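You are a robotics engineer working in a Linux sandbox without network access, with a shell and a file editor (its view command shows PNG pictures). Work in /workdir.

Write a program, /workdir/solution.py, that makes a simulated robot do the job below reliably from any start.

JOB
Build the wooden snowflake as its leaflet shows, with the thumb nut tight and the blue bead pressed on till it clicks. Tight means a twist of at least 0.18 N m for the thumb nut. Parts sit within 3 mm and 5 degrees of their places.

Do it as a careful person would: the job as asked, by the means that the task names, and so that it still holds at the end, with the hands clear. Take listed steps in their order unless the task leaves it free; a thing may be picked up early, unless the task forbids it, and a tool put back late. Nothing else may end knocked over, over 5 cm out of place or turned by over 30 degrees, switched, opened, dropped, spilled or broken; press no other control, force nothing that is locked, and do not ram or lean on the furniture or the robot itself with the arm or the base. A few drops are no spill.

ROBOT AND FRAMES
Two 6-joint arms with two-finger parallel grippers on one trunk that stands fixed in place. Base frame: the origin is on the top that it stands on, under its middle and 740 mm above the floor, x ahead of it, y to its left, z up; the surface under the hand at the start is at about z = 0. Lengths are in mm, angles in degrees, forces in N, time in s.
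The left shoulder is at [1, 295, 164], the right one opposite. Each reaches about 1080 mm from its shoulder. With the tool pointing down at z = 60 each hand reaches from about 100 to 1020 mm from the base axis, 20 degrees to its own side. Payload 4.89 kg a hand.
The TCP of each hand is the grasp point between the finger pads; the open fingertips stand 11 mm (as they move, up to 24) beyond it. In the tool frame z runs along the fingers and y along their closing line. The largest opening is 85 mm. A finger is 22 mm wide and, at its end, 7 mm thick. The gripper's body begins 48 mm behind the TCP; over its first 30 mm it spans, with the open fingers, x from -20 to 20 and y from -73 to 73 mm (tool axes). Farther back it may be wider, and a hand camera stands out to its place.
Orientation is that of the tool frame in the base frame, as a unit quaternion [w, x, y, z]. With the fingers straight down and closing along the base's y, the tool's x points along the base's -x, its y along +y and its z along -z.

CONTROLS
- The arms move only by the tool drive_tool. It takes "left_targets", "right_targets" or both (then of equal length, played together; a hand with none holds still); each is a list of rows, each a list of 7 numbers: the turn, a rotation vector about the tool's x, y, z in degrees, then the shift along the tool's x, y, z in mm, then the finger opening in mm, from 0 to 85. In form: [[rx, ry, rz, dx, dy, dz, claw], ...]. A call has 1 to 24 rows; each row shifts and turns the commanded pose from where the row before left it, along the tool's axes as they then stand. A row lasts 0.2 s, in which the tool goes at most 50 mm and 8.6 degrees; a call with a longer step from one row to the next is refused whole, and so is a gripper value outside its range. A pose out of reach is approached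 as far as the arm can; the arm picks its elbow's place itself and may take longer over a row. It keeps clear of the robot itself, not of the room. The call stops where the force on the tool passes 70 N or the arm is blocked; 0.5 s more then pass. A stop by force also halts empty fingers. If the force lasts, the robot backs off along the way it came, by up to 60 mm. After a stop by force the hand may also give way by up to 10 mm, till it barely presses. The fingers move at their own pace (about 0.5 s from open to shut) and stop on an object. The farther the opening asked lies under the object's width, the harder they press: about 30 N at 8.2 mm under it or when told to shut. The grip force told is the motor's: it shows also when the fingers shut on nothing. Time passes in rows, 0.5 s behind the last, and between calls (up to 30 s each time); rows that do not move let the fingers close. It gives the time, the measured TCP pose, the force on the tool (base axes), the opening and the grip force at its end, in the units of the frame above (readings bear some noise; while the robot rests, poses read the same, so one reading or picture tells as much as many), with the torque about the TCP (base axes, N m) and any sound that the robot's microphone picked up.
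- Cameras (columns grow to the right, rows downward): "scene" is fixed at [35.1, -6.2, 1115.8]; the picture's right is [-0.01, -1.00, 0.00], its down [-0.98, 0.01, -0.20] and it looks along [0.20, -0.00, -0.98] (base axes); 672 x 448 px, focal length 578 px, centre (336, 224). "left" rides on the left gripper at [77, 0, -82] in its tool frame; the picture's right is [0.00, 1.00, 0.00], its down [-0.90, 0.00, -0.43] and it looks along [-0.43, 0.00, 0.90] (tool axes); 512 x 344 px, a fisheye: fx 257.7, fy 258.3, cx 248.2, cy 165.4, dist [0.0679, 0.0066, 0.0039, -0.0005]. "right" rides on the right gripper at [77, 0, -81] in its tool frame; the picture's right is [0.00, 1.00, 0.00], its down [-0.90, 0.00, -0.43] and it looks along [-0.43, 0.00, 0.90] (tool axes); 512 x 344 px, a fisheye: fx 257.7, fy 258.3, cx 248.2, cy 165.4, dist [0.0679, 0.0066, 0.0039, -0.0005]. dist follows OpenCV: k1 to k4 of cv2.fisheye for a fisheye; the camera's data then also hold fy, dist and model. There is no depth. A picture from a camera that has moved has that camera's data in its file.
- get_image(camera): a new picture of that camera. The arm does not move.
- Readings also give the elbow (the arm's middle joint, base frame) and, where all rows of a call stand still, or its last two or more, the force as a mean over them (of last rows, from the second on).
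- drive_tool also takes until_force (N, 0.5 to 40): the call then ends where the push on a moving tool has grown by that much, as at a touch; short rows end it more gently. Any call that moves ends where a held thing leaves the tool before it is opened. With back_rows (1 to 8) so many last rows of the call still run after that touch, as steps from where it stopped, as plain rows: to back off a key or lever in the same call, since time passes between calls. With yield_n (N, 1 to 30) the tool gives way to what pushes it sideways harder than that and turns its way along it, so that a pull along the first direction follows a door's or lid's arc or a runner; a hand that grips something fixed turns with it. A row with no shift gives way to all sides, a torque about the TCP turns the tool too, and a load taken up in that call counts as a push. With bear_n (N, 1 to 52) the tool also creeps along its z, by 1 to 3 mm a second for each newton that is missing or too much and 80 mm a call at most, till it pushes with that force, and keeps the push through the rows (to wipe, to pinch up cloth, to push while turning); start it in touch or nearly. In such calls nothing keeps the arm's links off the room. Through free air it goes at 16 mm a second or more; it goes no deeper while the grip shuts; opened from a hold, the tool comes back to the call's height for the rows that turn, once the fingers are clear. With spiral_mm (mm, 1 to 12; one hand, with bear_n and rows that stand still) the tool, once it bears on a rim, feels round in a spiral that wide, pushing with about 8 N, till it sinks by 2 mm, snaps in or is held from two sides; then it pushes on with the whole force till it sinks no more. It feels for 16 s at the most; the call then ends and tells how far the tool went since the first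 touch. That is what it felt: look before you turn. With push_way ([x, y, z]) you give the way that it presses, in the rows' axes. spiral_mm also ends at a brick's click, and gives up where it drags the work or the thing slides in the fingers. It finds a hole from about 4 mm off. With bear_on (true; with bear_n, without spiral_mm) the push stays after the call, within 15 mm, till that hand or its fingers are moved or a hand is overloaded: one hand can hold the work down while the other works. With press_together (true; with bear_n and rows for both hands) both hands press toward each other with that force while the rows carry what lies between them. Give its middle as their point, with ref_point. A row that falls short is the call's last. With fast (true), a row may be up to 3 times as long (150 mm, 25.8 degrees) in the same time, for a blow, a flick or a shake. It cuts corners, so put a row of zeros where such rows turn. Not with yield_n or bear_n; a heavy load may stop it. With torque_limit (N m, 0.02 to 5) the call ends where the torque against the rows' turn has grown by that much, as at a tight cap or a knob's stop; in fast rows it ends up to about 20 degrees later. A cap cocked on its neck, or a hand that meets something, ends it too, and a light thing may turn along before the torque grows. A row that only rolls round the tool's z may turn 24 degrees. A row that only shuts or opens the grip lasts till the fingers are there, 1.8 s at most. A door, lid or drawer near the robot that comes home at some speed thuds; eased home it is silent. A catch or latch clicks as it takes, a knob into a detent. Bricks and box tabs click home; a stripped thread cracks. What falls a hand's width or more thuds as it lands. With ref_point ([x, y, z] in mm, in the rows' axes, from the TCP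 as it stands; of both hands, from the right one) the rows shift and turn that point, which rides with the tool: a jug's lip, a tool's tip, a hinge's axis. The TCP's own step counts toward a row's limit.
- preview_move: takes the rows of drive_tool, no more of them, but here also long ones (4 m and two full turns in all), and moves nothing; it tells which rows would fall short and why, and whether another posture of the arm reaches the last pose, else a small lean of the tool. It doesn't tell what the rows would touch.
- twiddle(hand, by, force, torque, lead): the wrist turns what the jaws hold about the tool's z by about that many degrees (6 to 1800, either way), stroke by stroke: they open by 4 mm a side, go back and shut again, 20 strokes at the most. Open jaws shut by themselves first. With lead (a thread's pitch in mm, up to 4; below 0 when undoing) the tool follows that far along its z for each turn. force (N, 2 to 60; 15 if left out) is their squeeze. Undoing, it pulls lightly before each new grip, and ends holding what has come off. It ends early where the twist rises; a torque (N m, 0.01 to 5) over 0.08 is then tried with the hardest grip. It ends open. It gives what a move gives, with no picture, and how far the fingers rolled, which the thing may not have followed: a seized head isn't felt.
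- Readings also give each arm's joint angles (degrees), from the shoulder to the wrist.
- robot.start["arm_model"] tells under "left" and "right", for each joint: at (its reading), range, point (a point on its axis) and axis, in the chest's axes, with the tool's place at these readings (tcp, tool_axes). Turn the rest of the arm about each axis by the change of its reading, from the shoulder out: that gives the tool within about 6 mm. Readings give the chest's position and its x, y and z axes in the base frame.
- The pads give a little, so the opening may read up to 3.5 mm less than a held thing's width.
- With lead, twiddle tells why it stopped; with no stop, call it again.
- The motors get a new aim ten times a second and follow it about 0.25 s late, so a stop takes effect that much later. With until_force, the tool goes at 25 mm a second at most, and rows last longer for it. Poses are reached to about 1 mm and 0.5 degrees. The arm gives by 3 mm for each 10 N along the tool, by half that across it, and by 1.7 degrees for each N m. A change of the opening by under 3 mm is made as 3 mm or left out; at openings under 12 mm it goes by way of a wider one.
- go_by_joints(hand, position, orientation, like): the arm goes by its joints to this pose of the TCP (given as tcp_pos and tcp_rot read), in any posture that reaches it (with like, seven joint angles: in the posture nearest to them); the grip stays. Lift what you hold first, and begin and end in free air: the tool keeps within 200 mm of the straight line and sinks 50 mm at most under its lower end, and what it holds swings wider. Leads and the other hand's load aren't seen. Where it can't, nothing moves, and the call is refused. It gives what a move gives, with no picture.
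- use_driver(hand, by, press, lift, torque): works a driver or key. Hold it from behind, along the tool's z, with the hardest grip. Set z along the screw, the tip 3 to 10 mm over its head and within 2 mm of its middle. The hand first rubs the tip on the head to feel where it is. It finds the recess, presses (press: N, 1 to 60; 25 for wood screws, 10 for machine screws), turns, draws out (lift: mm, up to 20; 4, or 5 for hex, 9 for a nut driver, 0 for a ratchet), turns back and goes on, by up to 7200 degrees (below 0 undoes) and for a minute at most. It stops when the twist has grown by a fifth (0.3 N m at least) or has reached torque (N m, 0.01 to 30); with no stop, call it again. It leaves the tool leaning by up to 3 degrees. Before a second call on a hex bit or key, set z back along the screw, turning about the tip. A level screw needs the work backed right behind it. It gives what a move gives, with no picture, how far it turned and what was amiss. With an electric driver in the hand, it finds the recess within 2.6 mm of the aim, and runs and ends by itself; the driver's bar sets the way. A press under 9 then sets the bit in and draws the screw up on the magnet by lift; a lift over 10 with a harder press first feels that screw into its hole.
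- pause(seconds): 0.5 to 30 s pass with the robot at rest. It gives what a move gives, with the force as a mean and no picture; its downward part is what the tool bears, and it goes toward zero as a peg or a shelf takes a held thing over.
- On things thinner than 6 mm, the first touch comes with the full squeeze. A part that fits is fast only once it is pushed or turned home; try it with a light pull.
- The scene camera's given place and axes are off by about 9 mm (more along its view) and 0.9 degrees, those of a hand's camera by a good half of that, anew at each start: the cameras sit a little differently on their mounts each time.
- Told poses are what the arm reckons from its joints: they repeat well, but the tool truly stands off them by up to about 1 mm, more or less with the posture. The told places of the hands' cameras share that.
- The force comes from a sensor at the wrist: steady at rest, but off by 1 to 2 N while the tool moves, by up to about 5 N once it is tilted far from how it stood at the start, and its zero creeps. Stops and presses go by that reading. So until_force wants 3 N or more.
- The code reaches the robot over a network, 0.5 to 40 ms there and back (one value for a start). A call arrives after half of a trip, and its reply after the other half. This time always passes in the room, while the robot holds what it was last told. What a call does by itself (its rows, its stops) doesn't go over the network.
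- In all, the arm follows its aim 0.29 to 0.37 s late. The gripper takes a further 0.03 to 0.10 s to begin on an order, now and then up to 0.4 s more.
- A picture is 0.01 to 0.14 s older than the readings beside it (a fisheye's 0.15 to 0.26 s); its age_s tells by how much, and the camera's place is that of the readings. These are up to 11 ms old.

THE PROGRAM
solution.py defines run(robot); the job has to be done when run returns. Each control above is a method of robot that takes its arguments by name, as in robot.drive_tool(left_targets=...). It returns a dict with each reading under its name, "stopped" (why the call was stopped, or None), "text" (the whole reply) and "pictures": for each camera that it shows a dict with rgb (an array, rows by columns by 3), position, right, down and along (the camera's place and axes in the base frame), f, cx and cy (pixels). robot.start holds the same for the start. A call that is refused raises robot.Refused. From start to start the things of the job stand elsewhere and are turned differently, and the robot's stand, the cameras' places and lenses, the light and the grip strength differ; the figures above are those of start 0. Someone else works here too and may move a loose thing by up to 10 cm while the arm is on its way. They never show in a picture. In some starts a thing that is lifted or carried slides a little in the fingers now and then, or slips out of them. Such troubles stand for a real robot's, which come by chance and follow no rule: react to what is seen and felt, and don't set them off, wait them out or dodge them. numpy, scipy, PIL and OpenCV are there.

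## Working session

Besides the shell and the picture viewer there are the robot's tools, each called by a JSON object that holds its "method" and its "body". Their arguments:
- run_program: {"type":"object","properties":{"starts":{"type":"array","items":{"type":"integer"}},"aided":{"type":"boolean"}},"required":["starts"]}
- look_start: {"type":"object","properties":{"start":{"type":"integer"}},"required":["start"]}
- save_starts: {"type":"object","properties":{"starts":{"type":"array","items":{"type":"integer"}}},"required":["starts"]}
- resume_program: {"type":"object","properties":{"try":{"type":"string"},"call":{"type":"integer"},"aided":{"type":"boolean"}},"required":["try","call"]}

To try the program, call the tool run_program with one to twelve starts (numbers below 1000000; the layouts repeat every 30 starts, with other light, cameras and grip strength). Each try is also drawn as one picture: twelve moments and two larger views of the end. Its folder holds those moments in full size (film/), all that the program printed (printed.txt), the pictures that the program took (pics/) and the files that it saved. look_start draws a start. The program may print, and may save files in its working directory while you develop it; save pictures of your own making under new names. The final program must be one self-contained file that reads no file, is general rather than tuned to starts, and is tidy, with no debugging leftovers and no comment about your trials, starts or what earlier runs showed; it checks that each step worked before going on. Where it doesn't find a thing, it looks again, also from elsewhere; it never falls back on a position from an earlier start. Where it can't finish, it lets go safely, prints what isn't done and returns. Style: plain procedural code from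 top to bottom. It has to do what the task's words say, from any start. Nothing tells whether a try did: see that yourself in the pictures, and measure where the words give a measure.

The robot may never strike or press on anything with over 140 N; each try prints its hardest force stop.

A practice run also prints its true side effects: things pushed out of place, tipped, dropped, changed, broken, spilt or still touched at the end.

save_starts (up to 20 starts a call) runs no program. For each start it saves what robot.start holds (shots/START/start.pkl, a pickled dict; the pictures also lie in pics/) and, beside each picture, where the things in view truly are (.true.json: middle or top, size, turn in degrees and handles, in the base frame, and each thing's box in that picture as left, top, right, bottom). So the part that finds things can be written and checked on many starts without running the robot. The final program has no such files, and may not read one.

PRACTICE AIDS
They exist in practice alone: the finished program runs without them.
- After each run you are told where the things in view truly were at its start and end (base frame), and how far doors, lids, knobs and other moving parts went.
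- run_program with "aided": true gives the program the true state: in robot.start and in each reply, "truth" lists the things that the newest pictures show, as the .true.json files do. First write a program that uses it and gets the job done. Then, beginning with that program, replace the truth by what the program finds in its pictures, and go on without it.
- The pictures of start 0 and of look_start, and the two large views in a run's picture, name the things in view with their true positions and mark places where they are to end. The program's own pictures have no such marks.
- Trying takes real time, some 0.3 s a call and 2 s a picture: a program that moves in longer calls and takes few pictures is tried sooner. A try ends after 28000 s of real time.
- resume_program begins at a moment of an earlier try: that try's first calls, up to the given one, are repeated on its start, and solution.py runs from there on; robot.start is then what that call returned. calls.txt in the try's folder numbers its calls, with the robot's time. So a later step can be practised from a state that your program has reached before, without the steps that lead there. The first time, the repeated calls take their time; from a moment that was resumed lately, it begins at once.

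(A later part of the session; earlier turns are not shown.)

```bash
cd /workdir && cat src/p7.py src/p8.py; cat dev/dbg.py dev/ed.py dev/ld.py dev/sh.py dev/t11.py dev/t12.py; ls runs; nproc; free -g
```

```text
def arm_poses():
    """Where the fitted arms lie, by their pockets, from as many views as it takes."""
    poses, hand = {}, nearest_hand()
    for roll in (None, -90, 90, 0):
        view = find_flake(hand, roll)
        for pocket in state["filled"] - set(poses):
            kind = pocket_kind(pocket)
            full, visible, fitting = fit_outline(view, kind, pocket_pose(hub_pose(), pocket, PLAY),
                                                 keep=outside_hub(kind), reaches=(5, 4, 3, 2, 1.5))
            if visible > 0.8 and fitting > 0.8:
                poses[pocket] = full[:3]
        if len(poses) == len(state["filled"]):
            return poses
    raise Setback("an arm is not seen in its pocket")


def head_grips(kind):
    return [grip for grip in grip_choices(kind, False)
            if grip["along"] > 20 and grip["open"] < grip["width"] + 10 and abs(grip["axes"][2, 1]) < 0.1]


def straddle(hand, grip, pose):
    """Sets the open fingers down on both sides of a fitted arm's head."""
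    position, axes = grip_pose(grip, pose)
    travel(hand, (position + (CARRY + 5) * UP, axes), grip["open"])
    settle(hand, (position + 16 * UP, axes))
    if not lower_to(hand, position[2], 7):
        raise Setback("the fingers came down on an arm")


def true_up():
    """Pushes home the fitted arms that have crept outwards; tells whether there were none."""
    poses = arm_poses()
    errors = {pocket: point(pocket_pose(hub_pose(), pocket)) - point(pose) for pocket, pose in poses.items()}
    out = {pocket: -error @ heading(poses[pocket][2]) for pocket, error in errors.items()}
    crept = sorted((pocket for pocket in out if out[pocket] > 1.6), key=out.get)
    for pocket in sorted(crept[-4:]):
        options = []
        for hand, grip in itertools.product(HANDS, head_grips(pocket_kind(pocket))):
            pose = grip_pose(grip, poses[pocket])
            if approach_room(hand, *pose, grip["open"], footprints(things("hub")[0])) > 0:
                options.append((effort(hand, *pose) + grip["cost"], hand, grip))
        if not options:
            raise Setback("an arm that has crept out cannot be reached")
        _, hand, grip = min(options, key=lambda option: option[0])
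        straddle(hand, grip, poses[pocket])
        set_fingers(hand, grip["width"] - 4)
        shift(hand, (0.3 - out[pocket]) * heading(poses[pocket][2]))
        set_fingers(hand, grip["open"])
        shift(hand, 42 * UP)
    return not crept


# ---------------------------------------------------------------- cover, nut and bead

ABOVE_STUD = STUD_TOP + 8
TOP = {"cover": 16, "nut": 12, "bead": 18}
REST = {"cover": 12, "nut": 33.5, "bead": 43}    # how far down the stud each goes by its own weight
TIGHT = 0.29    # N m: well over what is asked, well under where the fingers slip


def stud_poses(hand, grip):
    """The poses over the stud at which this hand can both look and set a round part on, handiest first."""
    poses = point(hub_pose()) + np.arange(0, 360, 10.0)[:, None] * UP
    positions, axes = grip_pose(grip, poses)
    room = np.minimum(clearance(hand, positions + 12 * UP, axes, 85.0),
                      clearance(hand, positions + ABOVE_STUD * UP - 45 * axes[..., 0], axes, grip["open"]))
    cost = effort(hand, positions, axes) + 15 * np.maximum(15 - room, 0)
    return poses[room > 2][np.argsort(cost[room > 2])]


def fetch(kind):
    """Does one thing towards holding this round part ready for the stud; returns the hand once it does."""
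    if not clear_site():
        return None
    thing = min(things(kind), key=lambda t: apart(t["pose"], hub_pose()))
    hands = [hand for hand in HANDS if len(stud_poses(hand, grip_choices(kind, True)[0]))]
    options = best_grips(thing, hands, True)
    if not options:
        if not hands or not move_aside(thing, hands, hub_pose()):
            raise Setback(f"the {kind} cannot be reached")
        return None
    _, hand, grip = options[0]
    take(hand, thing, grip)
    return hand


def hold_over_stud(hand):
    """Checks the held round part and the hub in one picture, and brings the part to just above the stud."""
    kind = state["held"]["kind"]
    yaw = stud_poses(hand, state["held"])[0][2]
    position, axes = carrying_pose([*hub_pose()[:2], yaw], ABOVE_STUD)
    travel(hand, (position - 45 * axes[:, 0], axes))
    view = look(hand)
    pose, height = held_pose()
    if kind == "bead":
        full, fitting = fit_bead(view, pose, height)[0], 1    # the pads' reflections fray its silhouette
    else:
        full, _, fitting = fit_outline(view, "hole", pose, height + TOP[kind], reaches=(6, 4, 2.5, 2))
    if fitting < 0.6 or apart(full, pose) > 2:
        raise Setback(f"the {kind} has shifted in the fingers")
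    note_grip(np.r_[full[:2], pose[2]], height)
    shape = project(view, posed(point(OUTLINE[kind]), [*pose, height + FACE[kind], 0, 0]))
    track_hub(view, shape.astype(np.float32))
    settle(hand, carrying_pose([*hub_pose()[:2], yaw], STUD_TOP + 4), tolerance=0.6)
    if not holding(hand, state["held"]["width"]):
        raise Setback(f"the {kind} slipped out")


def sink(hand, height, force):
    """Lowers the held part to this height, or till it resists; returns the height it got to."""
    lower_to(hand, measured(hand)[0][2] - held_pose()[1] + height, force)
    return held_pose()[1]


def thread_on(kind):
    """Does one thing towards having a round part on the stud; tells whether it is there now.

    Where the part catches on the stud's tip it is tried again a little to each side.
    """
    hand = fetch(kind)
    if not hand:
        return False
    hold_over_stud(hand)
    position, axes = state["aim"][hand]
    state["clicked"] = False
    for offset in (0 * UP, *point(circle(0.9, 5)), *point(circle(1.8, 8))):
        if offset.any():
            shift(hand, (position[2] - state["aim"][hand][0][2]) * UP)
            settle(hand, (position + offset, axes), tolerance=0.6)
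        if any(sink(hand, REST[kind] + 0.3, force) < REST[kind] + 1.8 for force in (6, 10)):
            state["loose"][kind] = 0
            let_go()
            return True
    raise Setback(f"the {kind} does not go over the stud")


def turning_poses(hand, angles, height):
    """The hand upright over the stud, rolled clockwise by these angles from the middle of the wrist's range."""
    return as_poses(hand, np.array([[*hub_pose()[:2], height, 0, 0, 2 * SIDE[hand] * angle] for angle in angles]))


def choose_hold():
    """The hand to turn the nut and its stroke, and the pocket and grip by which the other stops the snowflake."""
    angles, options = np.arange(-150, 151, 15.0), []
    for hand, pocket, grip in itertools.product(HANDS, range(0, 16, 2), head_grips("long")):
        pose = grip_pose(grip, pocket_pose(hub_pose(), pocket, PLAY))
        room = approach_room(other(hand), *pose, grip["open"], footprints(things("hub")[0]))
        if room > 2:
            free = np.minimum(*(clearance(hand, *turning_poses(hand, angles, z), 45.0, pose) for z in (54, 100)))
            for stroke, in ndimage.find_objects(ndimage.label(free > 5)[0]):
                worth = np.ptp(angles[stroke]) + 4 * min(room, 15) + 4 * min(np.median(free[stroke]), 50)
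                worth -= grip["cost"] / 4 + state["random"].uniform(0, 60 * state["tries"])
                options.append((worth, hand, angles[stroke][[0, -1]], pocket, grip))
    options = [option for option in options if np.ptp(option[2]) >= 90]
    if not options:
        raise Setback("the hands cannot both work at the snowflake")
    return max(options, key=lambda option: option[0])[1:]


def wrist_angle(hand):
    return SIDE[hand] * wrist_roll(hand, *state["aim"][hand])


def roll_to(hand, angle, step, **options):
    """Rolls the tool on the spot to this clockwise angle of the wrist."""
    (position, axes), by = state["aim"][hand], angle - wrist_angle(hand)
    angles = np.linspace(0, by, int(abs(by) / step) + 2)[1:]
    return drive(hand, [(position, axes @ turn(a * UP)) for a in angles], **options)


def turn_nut(hand, stroke):
    """One stroke on the nut, from open fingers to open fingers; tells whether the nut is tight.

    The fingers bear down a little, which keeps the hub from riding about and shaking its arms loose.
    """
    width, height = GRIPS["nut"][0][1], 57.5
    roll_to(hand, stroke[0], 20)
    positions, axes = turning_poses(hand, stroke[:1], height)
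    settle(hand, (positions[0], axes[0]), tolerance=0.7)
    pause()
    idle = reading(hand, "moment")[2]
    set_fingers(hand, width - SQUEEZE)
    if not holding(hand, width):
        raise Setback("the fingers missed the nut")
    if not state["snug"]:
        shift(hand, -3 * UP)
        state["snug"] = not roll_to(hand, stroke[1], 10, torque_limit=0.1)
    twist = 0
    while state["snug"] and twist < TIGHT and wrist_angle(hand) < stroke[1]:
        position, axes = state["aim"][hand]
        drive(hand, [(position, axes @ turn(2.5 * UP))] * 4)
        twist = reading(hand, "moment")[2] - idle
        state["slack turns"] = 0 if twist > 0.1 else state["slack turns"] + 1
        state["snug"] = state["slack turns"] % 14 < 13
    shift(hand, (measured(hand)[0][2] - state["aim"][hand][0][2]) * UP, width + 12)
    return twist >= TIGHT


def tighten_nut():
    """Screws the nut down by a few strokes, with the other hand as a stop; tells whether it is tight."""
    if not true_up():
        return False
    hand, stroke, pocket, grip = choose_hold()
    find_flake(other(hand))
    straddle(other(hand), grip, pocket_pose(hub_pose(), pocket, PLAY))
    (high,), (axes,) = turning_poses(hand, stroke[:1], 100)
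    follow(hand, (high, axes), 60)
    track_hub(look(hand))
    settle(hand, (point(hub_pose(), 80), axes), GRIPS["nut"][0][1] + 12)
    if not lower_to(hand, 57.5, 7):
        raise Setback("the fingers came down on the nut")
    tight = any(turn_nut(hand, stroke) for _ in range(int(1300 / np.ptp(stroke))))
    shift(hand, 45 * UP)
    park(hand)
    shift(other(hand), 42 * UP)
    return tight


def press_bead():
    """Presses the bead home with the shut fingers, harder and harder till it clicks."""
    grip = grip_choices("bead", True)[0]
    hands = [hand for hand in (nearest_hand(), *HANDS) if len(stud_poses(hand, grip))]
    if not hands:
        raise Setback("the bead cannot be reached")
    hand = hands[0]
    find_flake(hand)
    axes = grip_pose(grip, stud_poses(hand, grip)[0])[1]
    top = REST["bead"] + TOP["bead"] + fingertip(0)
    travel(hand, (point(hub_pose(), top + 25), axes), 0)
    settle(hand, (point(hub_pose(), top + 6), axes))
    if lower_to(hand, top - 6, 5):
        state["loose"]["bead"] = 1
        raise Setback("the bead is not on the stud")
    for force in (20, 35, 52):
        if not state["clicked"]:
            drive(hand, [state["aim"][hand]] * 8, bear_n=force)
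    shift(hand, 35 * UP)
    if not state["clicked"]:
        raise Setback("the bead has not clicked")


# ---------------------------------------------------------------- the job

def begin(robot):
    start = robot.start
    state.update({"robot": robot, "reply": start, "random": np.random.default_rng(0), "held": None, "tries": 0,
                  "things": [], "loose": dict(COUNT), "filled": set(), "astray": False, "snug": False, "clicked": False, "slack turns": 0,
                  "views": [], "first views": [],
                  "mat": np.zeros(MAP.shape[:2], bool), "wanted": np.ones(MAP.shape[:2])})
    for name in ("aim", "width", "mount", "colour", "camera", "parking"):
        state[name] = {}
    for hand in HANDS:
        picture, (position, axes) = start["pictures"][hand], measured(hand)
        state["aim"][hand], state["width"][hand] = (position, axes), 85.0
        state["mount"][hand], state["colour"][hand] = np.zeros(6), mat_colour(picture["rgb"])
        view = make_view(picture, (position, axes), opening(hand), np.zeros(6), state["colour"][hand])
        state["camera"][hand] = (view["position"] - position) @ axes, axes.T @ view["axes"]
        state["first views"].append({**view, "hand": hand})
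    survey()


def run(robot):
    begin(robot)
    for hand in HANDS:
        attempt(calibrate, hand)
    survey()
    attempt(search, *COUNT)
    state["site"] = choose_site()
    for kind in ("long", "short"):
        for _ in range(8):
            attempt(fit_arm, kind)
    attempt(true_up)
    attempt(thread_on, "cover")
    attempt(thread_on, "nut")
    attempt(tighten_nut)
    attempt(thread_on, "bead")
    attempt(press_bead)
    attempt(true_up)
    for hand in HANDS:
        attempt(park, hand)


# ======================= development aids
import sys, pickle, time as _time
np.set_printoptions(precision=2, suppress=True, linewidth=200)
_log = open('log.txt', 'w')
def log(*a):
    print(f"[{state['reply']['t']:.0f}]", *a, file=_log, flush=True)
_pics = [0]
def _wrap(name, show):
    f = globals()[name]
    def g(*a, **k):
        r = f(*a, **k); show(r, *a, **k); return r
    g.__name__ = name; globals()[name] = g
_mv = make_view
def make_view(picture, pose, width, mount, colour):
    v = _mv(picture, pose, width, mount, colour); _pics[0] += 1; v['n'] = _pics[0]
    p = {k: x for k, x in picture.items() if k != 'rgb'}
    pickle.dump(dict(p, jpg=cv2.imencode('.png', picture['rgb'][..., ::-1])[1], pose=pose, width=width, mount=mount, colour=colour,
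                     things=state['things'], held=state['held'], filled=state['filled']), open(f'v{_pics[0]}.pkl', 'wb'))
    return v
_wrap('observe', lambda r, v: log('obs', v['n'], v['hand'], v['position'].round(), 'seen', ''.join(t['kind'][0] for t in r), 'list', ''.join(sorted(t['kind'][0] for t in state['things']))))
_wrap('calibrate', lambda r, h: log('calib', h, state['mount'][h], hub_pose()))
_wrap('choose_site', lambda r: log('site', r, hub_pose(), state['room']))
_wrap('take', lambda r, h, t, g: log('took', h, t['kind'], t['pose'], 'cost', g['cost'], 'w', opening(h), reading(h, 'gripper_force'), state['held']['position']))
_wrap('put_down', lambda r, p: log('put', p))
_wrap('plan', lambda r, h, g, w: len(r) > 2 and log('plan', h, len(r), r[:, :3].round().tolist()))
_wrap('track_hub', lambda r, v, *a: log('hub', v['n'], hub_pose()))
_fo = fit_outline
def fit_outline(view, kind, pose, height=None, slack=1e-3, keep=None, reaches=(5, 3, 2, 1.5)):
    r = _fo(view, kind, pose, height, slack, keep, reaches)
    if kind == "hole": keep = np.ones(1)
    if keep is not None and sys._getframe(1).f_code.co_name != "arm_poses":
        d = (point(r[0]) - point(pose)) @ turn(pose[2] * UP)
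        log('  fit', view['n'], kind, 'd', d[:2], round(r[0][2] - pose[2], 2), 'z', round(r[0][3] - (height or 12), 2), r[0][4:], 'vis', round(r[1], 2), 'fit', round(r[2], 2), keep.sum())
    return r
_lu = line_up
def line_up(hand, pose):
    t = state['reply']['t']; _lu(hand, pose); now = held_pose()[0]; te = TENON[state['held']['kind']]
    log('  lineup', round(state['reply']['t'] - t, 1), ((point(now) + te * heading(now[2]) - point(pose) - te * heading(pose[2])) @ turn(pose[2] * UP))[:2], round(wrap(now[2] - pose[2]), 2))
_wrap('seat_arm', lambda r, h, k: log('SEATED', h, k))
_dr = drive
def drive(hand, poses, width=None, **o):
    r = _dr(hand, poses, width, **o)
    x = [l[:200] for l in state['reply']['text'].split('\n') if not l.startswith(('left_', 'right_', 'chest', 't:', 'head pan')) and 'joints allow' not in l]
    if x or not r: log('  drive', hand, measured(hand)[0], reading(hand, 'ft_force'), x)
    return r
_print = print
def print(*a, **k):
    if 'file' not in k: log('!!', *a); _print(f"[{state['reply']['t']:.0f}]", *a)
    else: _print(*a, **k)

import zlib
def dump_state(*a):
    d = {k: v for k, v in state.items() if k not in ('robot', 'reply', 'views', 'first views')}
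    open(f"s{state['reply']['t']:07.1f}.pkz", 'wb').write(zlib.compress(pickle.dumps(d)))
_wrap('attempt', dump_state)
def restore(robot, blob):
    import base64
    state.update(pickle.loads(zlib.decompress(base64.b64decode(blob))))
    state.update({'robot': robot, 'reply': robot.start, 'views': [], 'first views': []})
def _show(hand, tag): log('  '+tag, hand, wrist_roll(hand, *measured(hand)).round(1), opening(hand), measured(hand)[0], reading(hand, 'ft_force'), reading(hand, 'moment')[2], reading(other(hand), 'ft_force'))
_wrap('turn_nut', lambda r, h, s: _show(h, f'stroke {r} {state["snug"]}'))
_wrap('choose_hold', lambda r: log('hold', r[0], r[1], r[2], r[3]['cost']))
_wrap('sink', lambda r, h, z, f: _show(h, f'sink {r:.1f} {held_pose()[0][:2] - hub_pose()[:2]}'))
def _radii(r):
    log('RAD', hub_pose(), ' '.join('%.1f/%.1f' % tuple(((point(r[k]) - point(pocket_pose(hub_pose(), k))) @ turn(r[k][2] * UP))[:2]) for k in sorted(r)))
_wrap('arm_poses', _radii)
_fb = fit_bead
def fit_bead(view, pose, base=0.0):
    r = _fb(view, pose, base)
    if base: log('  bead', view['n'], r[0][:2] - pose[:2], r[1:])
    return r
_dr2 = drive
def drive(hand, poses, width=None, **o):
    r = _dr2(hand, poses, width, **o)
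    if state.get('snug') and len(poses) == 4 and reading(hand, 'gripper_force') > 6 and measured(hand)[0][2] > 45: _show(hand, 'step')
    return r
def _truth(tag):
    t = state['reply'].get('truth')
    if t: log(tag, [(x.get('name'), x.get('middle') or x.get('top')) for x in t if 'arm' not in str(x.get('name'))])
_wrap('press_bead', lambda r: _show(nearest_hand(), 'pressed'))
_ls = least_squares
def least_squares(*a, **k):
    r = _ls(*a, **k)
    if 'loss' in k: log('  strays', np.abs(r.x[10:]).max().round(2), np.percentile(np.abs(r.fun), 85).round(2))
    return r
def sub(path, old, new, count=1):
    s=open(path).read(); assert old in s, (path, old); open(path,'w').write(s.replace(old,new,count))
p1,p2,p3,p4,p5,p6,p7,p8=[f'/workdir/src/p{i}.py' for i in range(1,9)]
import sys, pickle, numpy as np, cv2
src = ''.join(open(f'/workdir/src/p{i}.py').read() for i in range(1,9) if __import__('os').path.exists(f'/workdir/src/p{i}.py'))
exec(src)
np.set_printoptions(precision=2, suppress=True, linewidth=200)
def load(run, n):
    p = pickle.load(open(f'/workdir/runs/{run}/v{n}.pkl','rb'))
    p['rgb'] = cv2.imdecode(p['jpg'], 1)[..., ::-1]
    v = make_view(p, p['pose'], p['width'], p['mount'], p['colour'])
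    v['rgb'] = p['rgb']
    return v, p
def sheet(ims, name, cols=2, scale=1):
    ims = [cv2.resize(np.ascontiguousarray(i), None, fx=scale, fy=scale, interpolation=cv2.INTER_CUBIC) for i in ims]
    while len(ims) % cols: ims.append(0*ims[0])
    cv2.imwrite(name, np.vstack([np.hstack(ims[i:i+cols]) for i in range(0,len(ims),cols)])[..., ::-1])
exec(open('/workdir/dev/ld.py').read())
run=sys.argv[1]; ns=list(map(int,sys.argv[2:]))
ims=[]
for n in ns:
    im=load(run,n)[0]['rgb'].copy(); cv2.putText(im,str(n),(4,16),0,0.5,(255,0,0),1); ims.append(im)
sheet(ims,'/workdir/pics/a.png',3 if len(ns)>4 else 2,1 if len(ns)>4 else 1.4)
exec(open('/workdir/dev/ld.py').read())
import glob,zlib
def st(run,t):
    f=[f for f in sorted(glob.glob(f'/workdir/runs/{run}/s0*.pkz')) if float(f[-11:-4])<=t][-1]
    return pickle.loads(zlib.decompress(open(f,'rb').read()))
def ortho(run,ns,mount,xs,ys):
    G=grid(xs,ys,0); best=np.full(G.shape[:2],-1e9); out=np.zeros((*G.shape[:2],3),np.uint8)
    for n in ns:
        v,p=load(run,n); hand=min(mount,key=lambda h: abs(p['colour'][0]-mount[h][1][0])); aim(v,mount[hand][0])
        px=project(v,G).astype(np.float32); d=np.linalg.norm(G-v['position'],axis=-1)
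        sc=np.where(sample(v,'clear',px)>.99,sample(v,'mat',px)*1000*(d<800)-d,-1e9)
        im=cv2.remap(np.ascontiguousarray(v['rgb']),px[...,0],px[...,1],cv2.INTER_LINEAR)
        out[sc>best]=im[sc>best]; best=np.maximum(best,sc)
    return out
if __name__=='__main__':
  ims=[]
  for run,t,N in (('019_start7',270,30),('019_start12',280,33)):
    s=st(run,t); xs,ys=np.arange(0,900,2.),np.arange(-800,700,2.)
    o=ortho(run,range(1,N),{h:(s['mount'][h],s['colour'][h]) for h in HANDS},xs,ys)
    for f,a,b in s['room']['leaflets']: cv2.rectangle(o,(int((a+800)/2),int(f/2)),(int((b+800)/2),int(s['room']['back']/2)),(255,0,0),1)
    m=ndimage.map_coordinates(s['mat'].astype(float),np.meshgrid((xs-MAP_X[0])/CELL,(ys-MAP_Y[0])/CELL,indexing='ij'),order=0)
    ims+= [o[::-1,::-1],np.dstack([m*255]*3).astype(np.uint8)[::-1,::-1]]
  sheet(ims,'/workdir/pics/a.png',2,1)
__name__='x'; exec(open('/workdir/dev/t11.py').read())
ims=[]
for run,t,ns in (('019_start7',600,(76,13,14,15,16,17)),('019_start12',280,(34,36,35))):
    s=st(run,t)
    for n in ns:
        v,p=load(run,n); hand=min(HANDS,key=lambda h: abs(p['colour'][0]-s['colour'][h][0])); aim(v,s['mount'][hand]); im=v['rgb'].copy()
        f,a,b=s['room']['leaflets'][1]
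        for lean,col in ((30,(255,0,0)),(20,(0,0,255))):
          for y in (a,b):
            for z in range(0,281,20):
                cv2.circle(im,tuple(project(v,np.array([f+z*np.tan(np.radians(lean)),y,z])).round().astype(int)),2,col,-1)
        cv2.putText(im,str(n),(4,16),0,0.5,(255,0,0),1); ims.append(im)
sheet(ims,'/workdir/pics/a.png',3,1)
003_start2
004_start0
005_start0
006_start0
007_start0
008_start0
009_start0
010_start0
011_start0
012_start0
012_start2
013_start0
014_start0
014_start5
015_start5
016_start5
017_start5
018_start1
018_start3
018_start4
018_start6
019_start10
019_start11
019_start12
019_start4
019_start6
019_start7
019_start8
019_start9
2
               total        used        free      shared  buff/cache   available
Mem:               3           0           3           0           0           3
Swap:              0           0           0
```

```bash
cd /workdir/runs && for r in 019_start4 019_start6 019_start11; do echo == $r; grep -v "obs\|plan\| fit \|lineup\|SEATED\|took\| hub \|step" $r/log.txt | cut -c1-220 | tail -32; ls $r | grep -v "pkl\|pkz"; done
```

```text
== 019_start4
[397] put [ 180.   -140.     98.48]
[438] put [410.   460.   292.17]
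[640]   drive right [ 541.1 -377.4   58.2] [-0.8 -0.1 -1.2] ['stopped in row 2 (right hand): the held thing left the tool; the commanded pose is now the measured one']
[640] !! fit_arm: the short part slipped out
[660] put [ 470.   -350.     59.67]
[693] RAD [325.43 124.62   5.69] -0.6/1.0 0.6/-0.0 -0.4/-0.7 0.2/0.3 -0.4/-0.7 -0.2/-0.5 -0.2/0.6 -0.5/-0.2 -0.3/-0.2 0.5/-0.4 0.1/0.2 0.6/0.2 -0.4/-0.5 0.1/0.2 -0.1/0.3 -0.5/0.9
[714]   sink 12.4 [-0.1  -0.67] right 41.2 33.6 [325.4 124.2  41.9] [-0.2  0.3  0.1] 0.01 [-1.  -0.9 -1.2]
[737]   sink 34.1 [-0.08  0.83] right 61.2 26.1 [325.6 125.3  60.2] [-1.   0.6 -0.3] 0.01 [-1.7 -0.9 -0.8]
[747] RAD [325.32 125.19   5.66] -0.6/-0.2 0.0/-0.8 -0.8/-0.9 -0.9/0.1 -0.7/-0.4 -0.5/-0.0 -0.5/1.3 -0.6/0.9 -0.4/0.5 0.9/0.5 0.8/0.8 1.7/0.5 0.7/-0.7 1.0/-0.3 0.5/-0.6 -0.2/-0.3
[764] RAD [325.48 125.19   5.67] -0.6/-0.2 0.3/-0.9 -0.7/-1.2 -0.7/-0.2 -0.6/-0.6 -0.5/-0.2 -0.8/1.4 -0.9/0.8 -0.6/0.9 0.8/0.6 0.5/0.2 0.6/0.1 -0.0/0.4 0.9/-0.2 0.5/-0.5 -0.2/-0.2
[764] hold left [-150.  150.] 10 220
[798]   stroke False False left -149.9 39.9 [324.8 126.5  54.1] [-1.2 -0.6 -0.3] 0.0 [-0.2  1.   1.6]
[816]   stroke False False left -150.0 39.6 [325.1 125.9  55.4] [-1.4 -0.4 -0.5] 0.0 [-0.7  0.9  1.3]
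[835]   stroke False False left -150.0 39.6 [325.5 125.5  55.3] [-1.  -1.1 -0.1] 0.0 [-0.2  1.   1.4]
[854]   stroke False False left -150.4 39.9 [325.5 125.6  54.9] [-0.4 -0.5 -0.8] 0.0 [-0.5  1.2  1.5]
[870] RAD [326.38 125.45   4.18] 0.3/-0.9 -0.5/-0.5 0.3/-0.7 -0.3/-0.1 -0.5/-0.1 -0.1/0.3 0.1/0.4 0.2/0.4 0.3/0.2 0.7/0.1 -0.3/-0.2 0.2/-0.2 0.0/-0.5 0.4/-0.6 -0.3/-0.7 -0.6/-0.6
[870] hold left [-150.  150.] 10 220
[903]   stroke False False left -149.7 39.6 [326.2 126.   56.2] [-1.  -1.2 -0.3] -0.01 [-0.7  0.9  0.9]
[923]   stroke False False left -150.2 39.3 [326.3 126.4  57.5] [-1.1 -0.1 -1.2] 0.0 [-0.6  1.   1.2]
[941]   stroke False False left -150.0 39.9 [326.  126.5  56.2] [-0.7  0.5 -0.6] -0.01 [-0.5  1.2  0.6]
[952]   drive left [326.1 126.1  57.6] [-0.4 -0.9  0.4] ['stopped in row 7 (left hand): the torque grew by the amount asked; the commanded pose is now the measured one']
[961]   stroke True True left 83.9 39.6 [326.7 126.   57.4] [-1.4 -1.1 -0.6] -0.01 [-0.5  1.2  1.1]
[992] put [ 280.   -290.    337.46]
[1005]   bead 95 [-0.02  0.23] (np.float32(0.8190001), np.float64(0.6666666666666666))
[1008]   drive left [326.8 124.7  74.9] [-1.4  0.  -0.8] ["stopped in row 4 (left hand): the force on the tool changed by as much as was asked; the commanded pose now lies on the row's line, as far along as the tool got"
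[1008]   sink 49.1 [ 0.27 -0.6 ] left -161.6 17.1 [326.8 124.7  74.9] [-1.4  0.  -0.8] -0.01 [-1.7  1.1 -0.1]
[1010]   sink 43.6 [ 0.37 -0.5 ] left -161.6 17.1 [326.9 124.8  69.4] [-1.4 -0.1  0.8] 0.0 [-1.4  0.6 -0.5]
[1018]   drive left [327.  126.1  84.5] [-0.8 -0.4 -0.4] ["stopped in row 4 (left hand): the force on the tool changed by as much as was asked; the commanded pose now lies on the row's line, as far along as the tool got"
[1020]   drive left [327.8 125.4  83. ] [-3.1  3.5 19.3] ['heard: snap']
[1021]   pressed left -161.8 0.0 [326.7 126.5 110. ] [-0.8  0.1 -1.3] -0.01 [-1.5  0.8 -0.2]
[1027] RAD [326.92 125.01   1.95] -0.4/0.2 0.3/0.3 -0.0/0.3 0.5/0.5 0.7/0.3 1.4/0.3 1.7/-0.2 1.4/-0.3 1.5/-0.9 0.4/-0.7 0.5/-0.5 -0.0/-0.7 -0.3/-0.7 -0.4/-0.5 -0.7/-0.3 -0.7/0.2
[1044] RAD [326.69 125.     1.95] -0.5/0.4 0.2/0.3 0.1/0.2 0.7/0.2 0.8/-0.0 1.3/-0.0 -0.2/-0.1 0.9/-0.4 1.1/-0.8 0.0/-0.5 0.1/-0.4 -0.2/-0.5 -0.4/-0.5 -0.6/-0.2 -0.7/-0.1 -0.7/0.4
calls.txt
film
film.png
log.txt
pics
printed.txt
solution.py
== 019_start6
[151] put [490.   390.   240.81]
[168] put [375.    50.    16.12]
[347] put [340.  280.   46.7]
[386] put [350.   290.   161.12]
[570] put [ 220.   -160.    135.76]
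[618] put [ 540.   -360.    140.95]
[650] RAD [376.62  49.61  16.55] -0.7/-0.3 -0.7/-0.2 -0.2/0.4 0.2/-0.1 -0.6/-0.0 -0.5/0.8 -0.4/0.1 0.7/-0.1 0.2/0.3 0.9/0.3 1.1/0.1 0.3/-0.1 -0.1/0.1 0.7/-0.0 -0.4/-0.4 0.2/-0.6
[669] put [ 320.   -310.     32.03]
[686]   sink 12.2 [-0.4  -0.13] left -56.0 34.1 [376.1  48.9  41.6] [-0.7 -0.1  0.5] 0.01 [-0.8  0.3  0.4]
[711] put [ 160.   -100.     56.19]
[727]   sink 34.0 [-0.25  0.62] right -77.6 28.1 [376.   49.4  60.5] [-0.4  0.9  1.9] -0.02 [-0.9 -1.1 -0.9]
[742] RAD [375.44  49.35  16.53] -0.2/-0.9 -0.4/-0.9 -0.2/-0.6 0.2/-1.0 -1.0/-0.5 -1.2/0.3 -1.1/0.1 0.3/0.1 -0.1/0.9 0.7/0.9 1.2/0.8 0.7/0.6 0.3/0.6 1.3/0.3 -0.5/-0.4 1.0/-0.7
[742] hold left [-150.  150.] 10 220
[776]   stroke False False left -150.0 39.5 [377.3  49.7  58. ] [ 0.  -0.3  0.1] -0.01 [-1.1  0.6 -0.8]
[794]   stroke False False left -149.8 39.3 [376.1  49.8  57.2] [-0.1 -1.1 -1.2] -0.01 [-1.1  0.8 -0.8]
[812]   stroke False False left -149.9 39.5 [377.   49.4  58. ] [-0.5 -1.   0.7] 0.0 [-0.9  0.8 -0.8]
[830]   stroke False False left -150.4 39.5 [376.2  50.2  57.5] [-1.1 -0.6  0.1] 0.0 [-1.2  1.  -0.7]
[847] RAD [377.68  48.73  16.3 ] -0.3/-0.1 0.8/0.2 -0.8/0.8 0.0/0.8 0.0/1.0 1.0/0.9 1.6/0.6 2.9/-0.1 2.2/-0.2 2.3/-0.8 1.4/-0.8 0.2/-1.3 -0.4/-1.3 -0.7/-1.1 -0.9/-0.9 -1.1/-0.6
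[893] RAD [377.61  48.61  16.43] -0.4/-0.2 0.8/0.2 -0.5/0.5 -0.1/0.8 0.0/0.8 0.7/0.7 0.0/0.6 0.6/0.5 -0.0/-0.1 0.5/-0.3 1.5/0.0 0.3/-0.7 -0.1/-1.0 -0.4/-0.9 -0.6/-1.0 -0.9/-0.8
[893] hold left [-150.  150.] 10 220
[927]   stroke False False left -150.3 39.3 [378.4  49.4  56.6] [-0.4 -0.7  0.4] -0.01 [-1.3  0.2 -0.6]
[944]   stroke False False left -150.4 39.5 [379.   49.4  57. ] [-0.4 -1.3  0.9] -0.01 [-1.5  0.1 -0.7]
[964]   stroke False False left -150.1 39.5 [378.9  49.2  56.2] [ 0.2 -1.3 -0.4] -0.01 [-1.3  0.2 -0.8]
[974]   drive left [379.3  49.1  57.4] [-0.5 -0.8  0.3] ['stopped in row 8 (left hand): the torque grew by the amount asked; the commanded pose is now the measured one']
[982]   stroke True True left 82.1 39.3 [379.4  49.   57. ] [-0.4 -0.1 -0.1] 0.0 [-1.4  0.4 -0.9]
[1002]   bead 92 [ 0.23 -0.62] (np.float32(0.84009516), np.float64(0.7916666666666666))
[1004]   sink 43.4 [-0.27  0.45] right 62.1 17.9 [379.2  48.   69. ] [-0.6  0.2  1.2] -0.01 [-0.7 -1.2 -0.1]
[1014]   drive right [378.5  48.6  85.1] [-0.9  0.5  1.7] ["stopped in row 4 (right hand): the force on the tool changed by as much as was asked; the commanded pose now lies on the row's line, as far along as the tool go
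[1018]   drive right [379.1  49.6  83.1] [-4.7 -3.4 34.1] ['heard: snap']
[1019]   pressed right 42.4 0.0 [378.   48.1 103.3] [-0.2 -0.2  0.7] -0.02 [-0.6 -1.5 -0.1]
[1027] RAD [379.36  47.9   14.07] -0.4/-0.5 0.2/-0.2 0.0/-0.1 0.6/0.2 0.3/0.4 1.8/0.2 1.0/0.3 1.8/0.1 0.2/0.3 1.0/0.2 1.4/-0.3 0.3/-0.1 0.3/-0.8 -0.2/-0.6 -0.4/-1.0 0.0/-0.6
[1058] RAD [379.04  47.79  14.1 ] 0.3/-0.6 0.8/-0.6 0.5/-0.7 0.6/-0.6 -0.1/-0.6 -0.1/0.0 0.2/0.1 0.3/0.2 0.2/1.5 0.5/0.7 1.1/0.2 0.3/0.5 0.5/-0.1 0.5/0.1 -0.3/-0.6 0.7/-0.3
calls.txt
film
film.png
log.txt
pics
printed.txt
solution.py
== 019_start11
[131] put [ 360.   -290.     30.38]
[151] put [ 450.   -150.    237.29]
[167] put [ 480.   -250.    357.65]
[324] put [570.   260.   146.95]
[380] put [230.   170.   153.71]
[582] put [ 370. -320.  239.]
[628] put [ 360.   -280.    201.93]
[662] RAD [250.08 -88.36   1.97] -0.4/1.4 0.0/-0.3 0.1/-0.3 0.8/-0.2 0.4/0.2 0.5/-0.2 -0.5/-0.5 -0.1/-0.4 0.0/0.9 -0.2/0.4 -0.1/-0.2 0.2/0.3 0.1/0.2 0.5/-0.0 0.1/-1.3 -0.6/0.2
[682]   sink 12.1 [-0.   -0.18] right 59.5 33.7 [250.  -89.4  41.1] [-0.1 -0.9  0.9] 0.02 [-1.5  0.6 -0.1]
[697] !! thread_on: the nut has shifted in the fingers
[702]   drive right [ 450.9 -120.7   31.8] [ 1.2 -0.8  1.8] ["stopped in row 11 (right hand): the force on the tool changed by as much as was asked; the commanded pose now lies on the row's line, as far along as the tool
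[704] put [ 450.   -120.    340.68]
[720]   sink 34.7 [-0.39  0.54] right 59.5 26.0 [249.6 -89.2  61.1] [ 0.7 -0.4  1.9] 0.03 [-1.7  0.4 -0.1]
[725] RAD [249.99 -88.59   1.94] -0.3/1.3 0.0/-0.3 0.2/-0.1 0.8/-0.0 0.5/0.4 0.5/0.1 0.0/-0.3 0.1/-0.3 -0.0/0.8 -0.2/0.3 -0.1/-0.3 0.2/0.3 0.3/0.0 0.6/-0.2 0.3/-1.3 -0.5/0.2
[725] hold left [-150.  150.] 0 220
[766]   stroke False False left -150.3 40.0 [249.2 -90.1  56.4] [-1.2  0.4  0.2] -0.02 [ 0.9 -2.   2.4]
[784]   stroke False False left -150.2 40.0 [249.5 -90.8  57.1] [-1.2  0.4  0. ] -0.02 [ 0.9 -1.9  2.4]
[805]   stroke False False left -150.2 39.6 [249.8 -89.4  57.6] [-1.3  0.   0.3] -0.03 [ 0.7 -2.   1.9]
[824]   stroke False False left -150.3 39.6 [250.3 -90.1  57.4] [-1.5  0.2  0. ] -0.02 [ 0.8 -2.   2.3]
[841] RAD [249.74 -88.53   1.11] 0.6/0.2 0.3/0.0 0.2/0.0 0.2/-0.0 0.0/-0.3 0.2/-0.3 0.4/-0.5 -0.0/-0.7 0.7/-0.8 0.5/-0.4 -0.7/-0.1 -0.0/0.0 -0.3/0.1 0.0/-0.1 -0.4/-0.2 0.0/0.4
[841] hold left [-150.  150.] 0 220
[875]   stroke False False left -149.7 40.0 [249.1 -90.2  57.3] [-1.4  0.5  0.6] -0.04 [ 0.5 -2.1  2.4]
[893]   stroke False False left -149.8 39.6 [250.  -90.2  56.7] [-1.6  0.6  0.4] -0.03 [ 0.6 -1.8  2.8]
[912]   stroke False False left -149.7 39.3 [248.6 -89.9  57. ] [-1.5  0.6  0.8] -0.03 [ 0.8 -1.9  2.4]
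[925]   drive left [249.1 -90.8  57.1] [-1.   0.8  1.3] ['stopped in row 8 (left hand): the torque grew by the amount asked; the commanded pose is now the measured one']
[936]   stroke True True left 76.1 40.0 [248.9 -91.3  57.1] [-1.9  0.7  0.6] -0.02 [ 0.9 -2.1  1.9]
[954]   bead 87 [-0.29  0.71] (np.float32(0.8462479), np.float64(0.4583333333333333))
[958]   sink 43.4 [-0.08  0.42] right -160.3 17.7 [250.3 -88.5  69.8] [ 0.6 -0.9  2. ] 0.01 [-1.3  0.3  0.3]
[966]   drive right [250.1 -87.7  84.8] [ 0.7 -0.5  3. ] ["stopped in row 4 (right hand): the force on the tool changed by as much as was asked; the commanded pose now lies on the row's line, as far along as the tool got
[971]   drive right [250.9 -87.1  83. ] [-4.3 -5.2 37.2] ['heard: snap']
[972]   pressed right -160.0 0.0 [249.6 -87.8 105. ] [ 0.9 -1.1  0.4] -0.01 [-1.3  0.1  0.4]
[978] RAD [250.12 -87.34   0.01] 0.6/-0.4 0.3/-0.4 -0.1/-0.4 -0.0/0.2 -0.2/0.3 0.5/0.3 0.6/0.1 1.0/0.1 1.0/-0.1 0.9/0.2 1.1/-0.1 0.4/0.0 0.1/-0.5 0.2/-0.4 0.0/-0.9 0.4/-0.7
calls.txt
film
film.png
log.txt
pics
printed.txt
solution.py
```

View /workdir/start0/pics/000_scene.png

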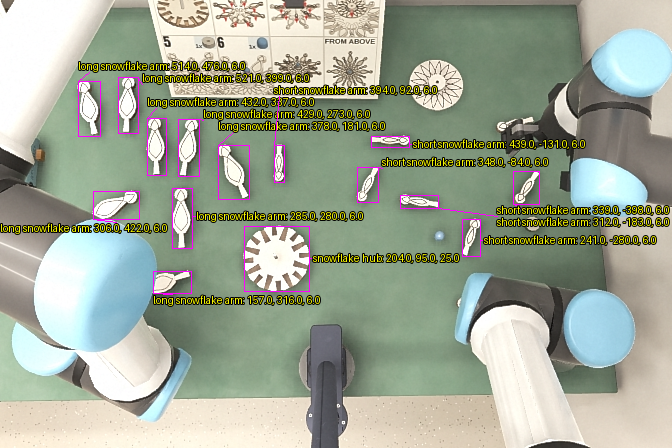

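```bash
cd /workdir && ls; ls shots | tr '\n' ' '; ls shots/0 shots/0/pics; du -sh runs; df -h . | tail -1; cat dev/fake.py; cat dev/blob.py; cat mk.sh
```

```text
__pycache__
dev
mk.sh
pics
runs
shots
solution.py
src
start0
truth_list.py
0 1 10 11 12 13 14 15 16 17 18 19 2 20 21 22 23 24 25 26 27 28 29 3 4 5 6 7 8 9 shots/0:
pics
start.pkl

shots/0/pics:
000_left.json
000_left.png
000_left.true.json
000_right.json
000_right.png
000_right.true.json
000_scene.json
000_scene.png
000_scene.true.json
947M	runs
/dev/vda        252G  2.5G   79G   4% /
import sys,pickle,time,os
os.makedirs('/tmp/w',exist_ok=True); os.chdir('/tmp/w')
exec(open('/workdir/solution.py').read())
class R: pass
src=open('/workdir/dev/r2.py').read()
for i in map(int,sys.argv[1:]):
    r=R(); r.start=pickle.load(open(f'/workdir/shots/{i}/start.pkl','rb')); t=time.time(); begin(r)
    for h in HANDS:
        P=state['aim'][h]; c=as_config(h,P); Q=as_poses(h,c); assert np.abs(Q[1]-P[1]).max()<1e-6
        P=(P[0],tool_down(33,25,70)); Q=as_poses(h,as_config(h,P)); assert np.abs(Q[1]-P[1]).max()<1e-6
        _print(h,plan(h,state['parking'][h],85).round().tolist())
    t1=time.time(); h,p=next_viewpoint(); t2=time.time(); _print(i,h,p[0],len(plan(h,p,85)),t1-t,t2-t1,time.time()-t2)
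    if things('hub'):
        t=time.time(); s=choose_site(); _print(s,time.time()-t)
        t=time.time(); g=best_grips(things('short')[0],HANDS,False); _print(len(g),time.time()-t)
        t=time.time(); g=spare_places(things('short')[0],HANDS,s); _print(len(g),g[0],time.time()-t)
"""usage: blob.py RUN TIME -> writes dev/blob_.py, prints the call number"""
import sys,glob,base64
run,t=sys.argv[1],float(sys.argv[2])
f=min(glob.glob(f'/workdir/runs/{run}/s*.pkz'),key=lambda f:abs(float(f.split('/')[-1][1:-4])-t)); t=float(f.split('/')[-1][1:-4])
open('/workdir/dev/blob_.py','w').write('\nBLOB = %r\n'%base64.b64encode(open(f,'rb').read()).decode())
c=[l.split() for l in open(f'/workdir/runs/{run}/calls.txt')]
print(f,[x for x in c if x[0].isdigit() and abs(float(x[1])-t)<0.16])
#!/bin/bash
cd /workdir; cat src/p[1-8].py "$@" > solution.py; python -m py_compile solution.py
```

```bash
cd /workdir && cat > dev/t13.py <<'E'
import cv2,numpy as np,sys
a,b=int(sys.argv[1]),int(sys.argv[2])
ims=[]
for i in range(a,b):
    im=cv2.imread(f'shots/{i}/pics/000_scene.png'); im=cv2.resize(im,None,fx=.6,fy=.6,interpolation=cv2.INTER_AREA); cv2.putText(im,str(i),(4,16),0,0.6,(0,0,255),2); ims.append(im)
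while len(ims)%4: ims.append(0*ims[0])
cv2.imwrite('pics/a.png',np.vstack([np.hstack(ims[i:i+4]) for i in range(0,len(ims),4)]))
E
python dev/t13.py 0 16; cp pics/a.png pics/b.png; python dev/t13.py 16 30
```

```text
(no output)
```

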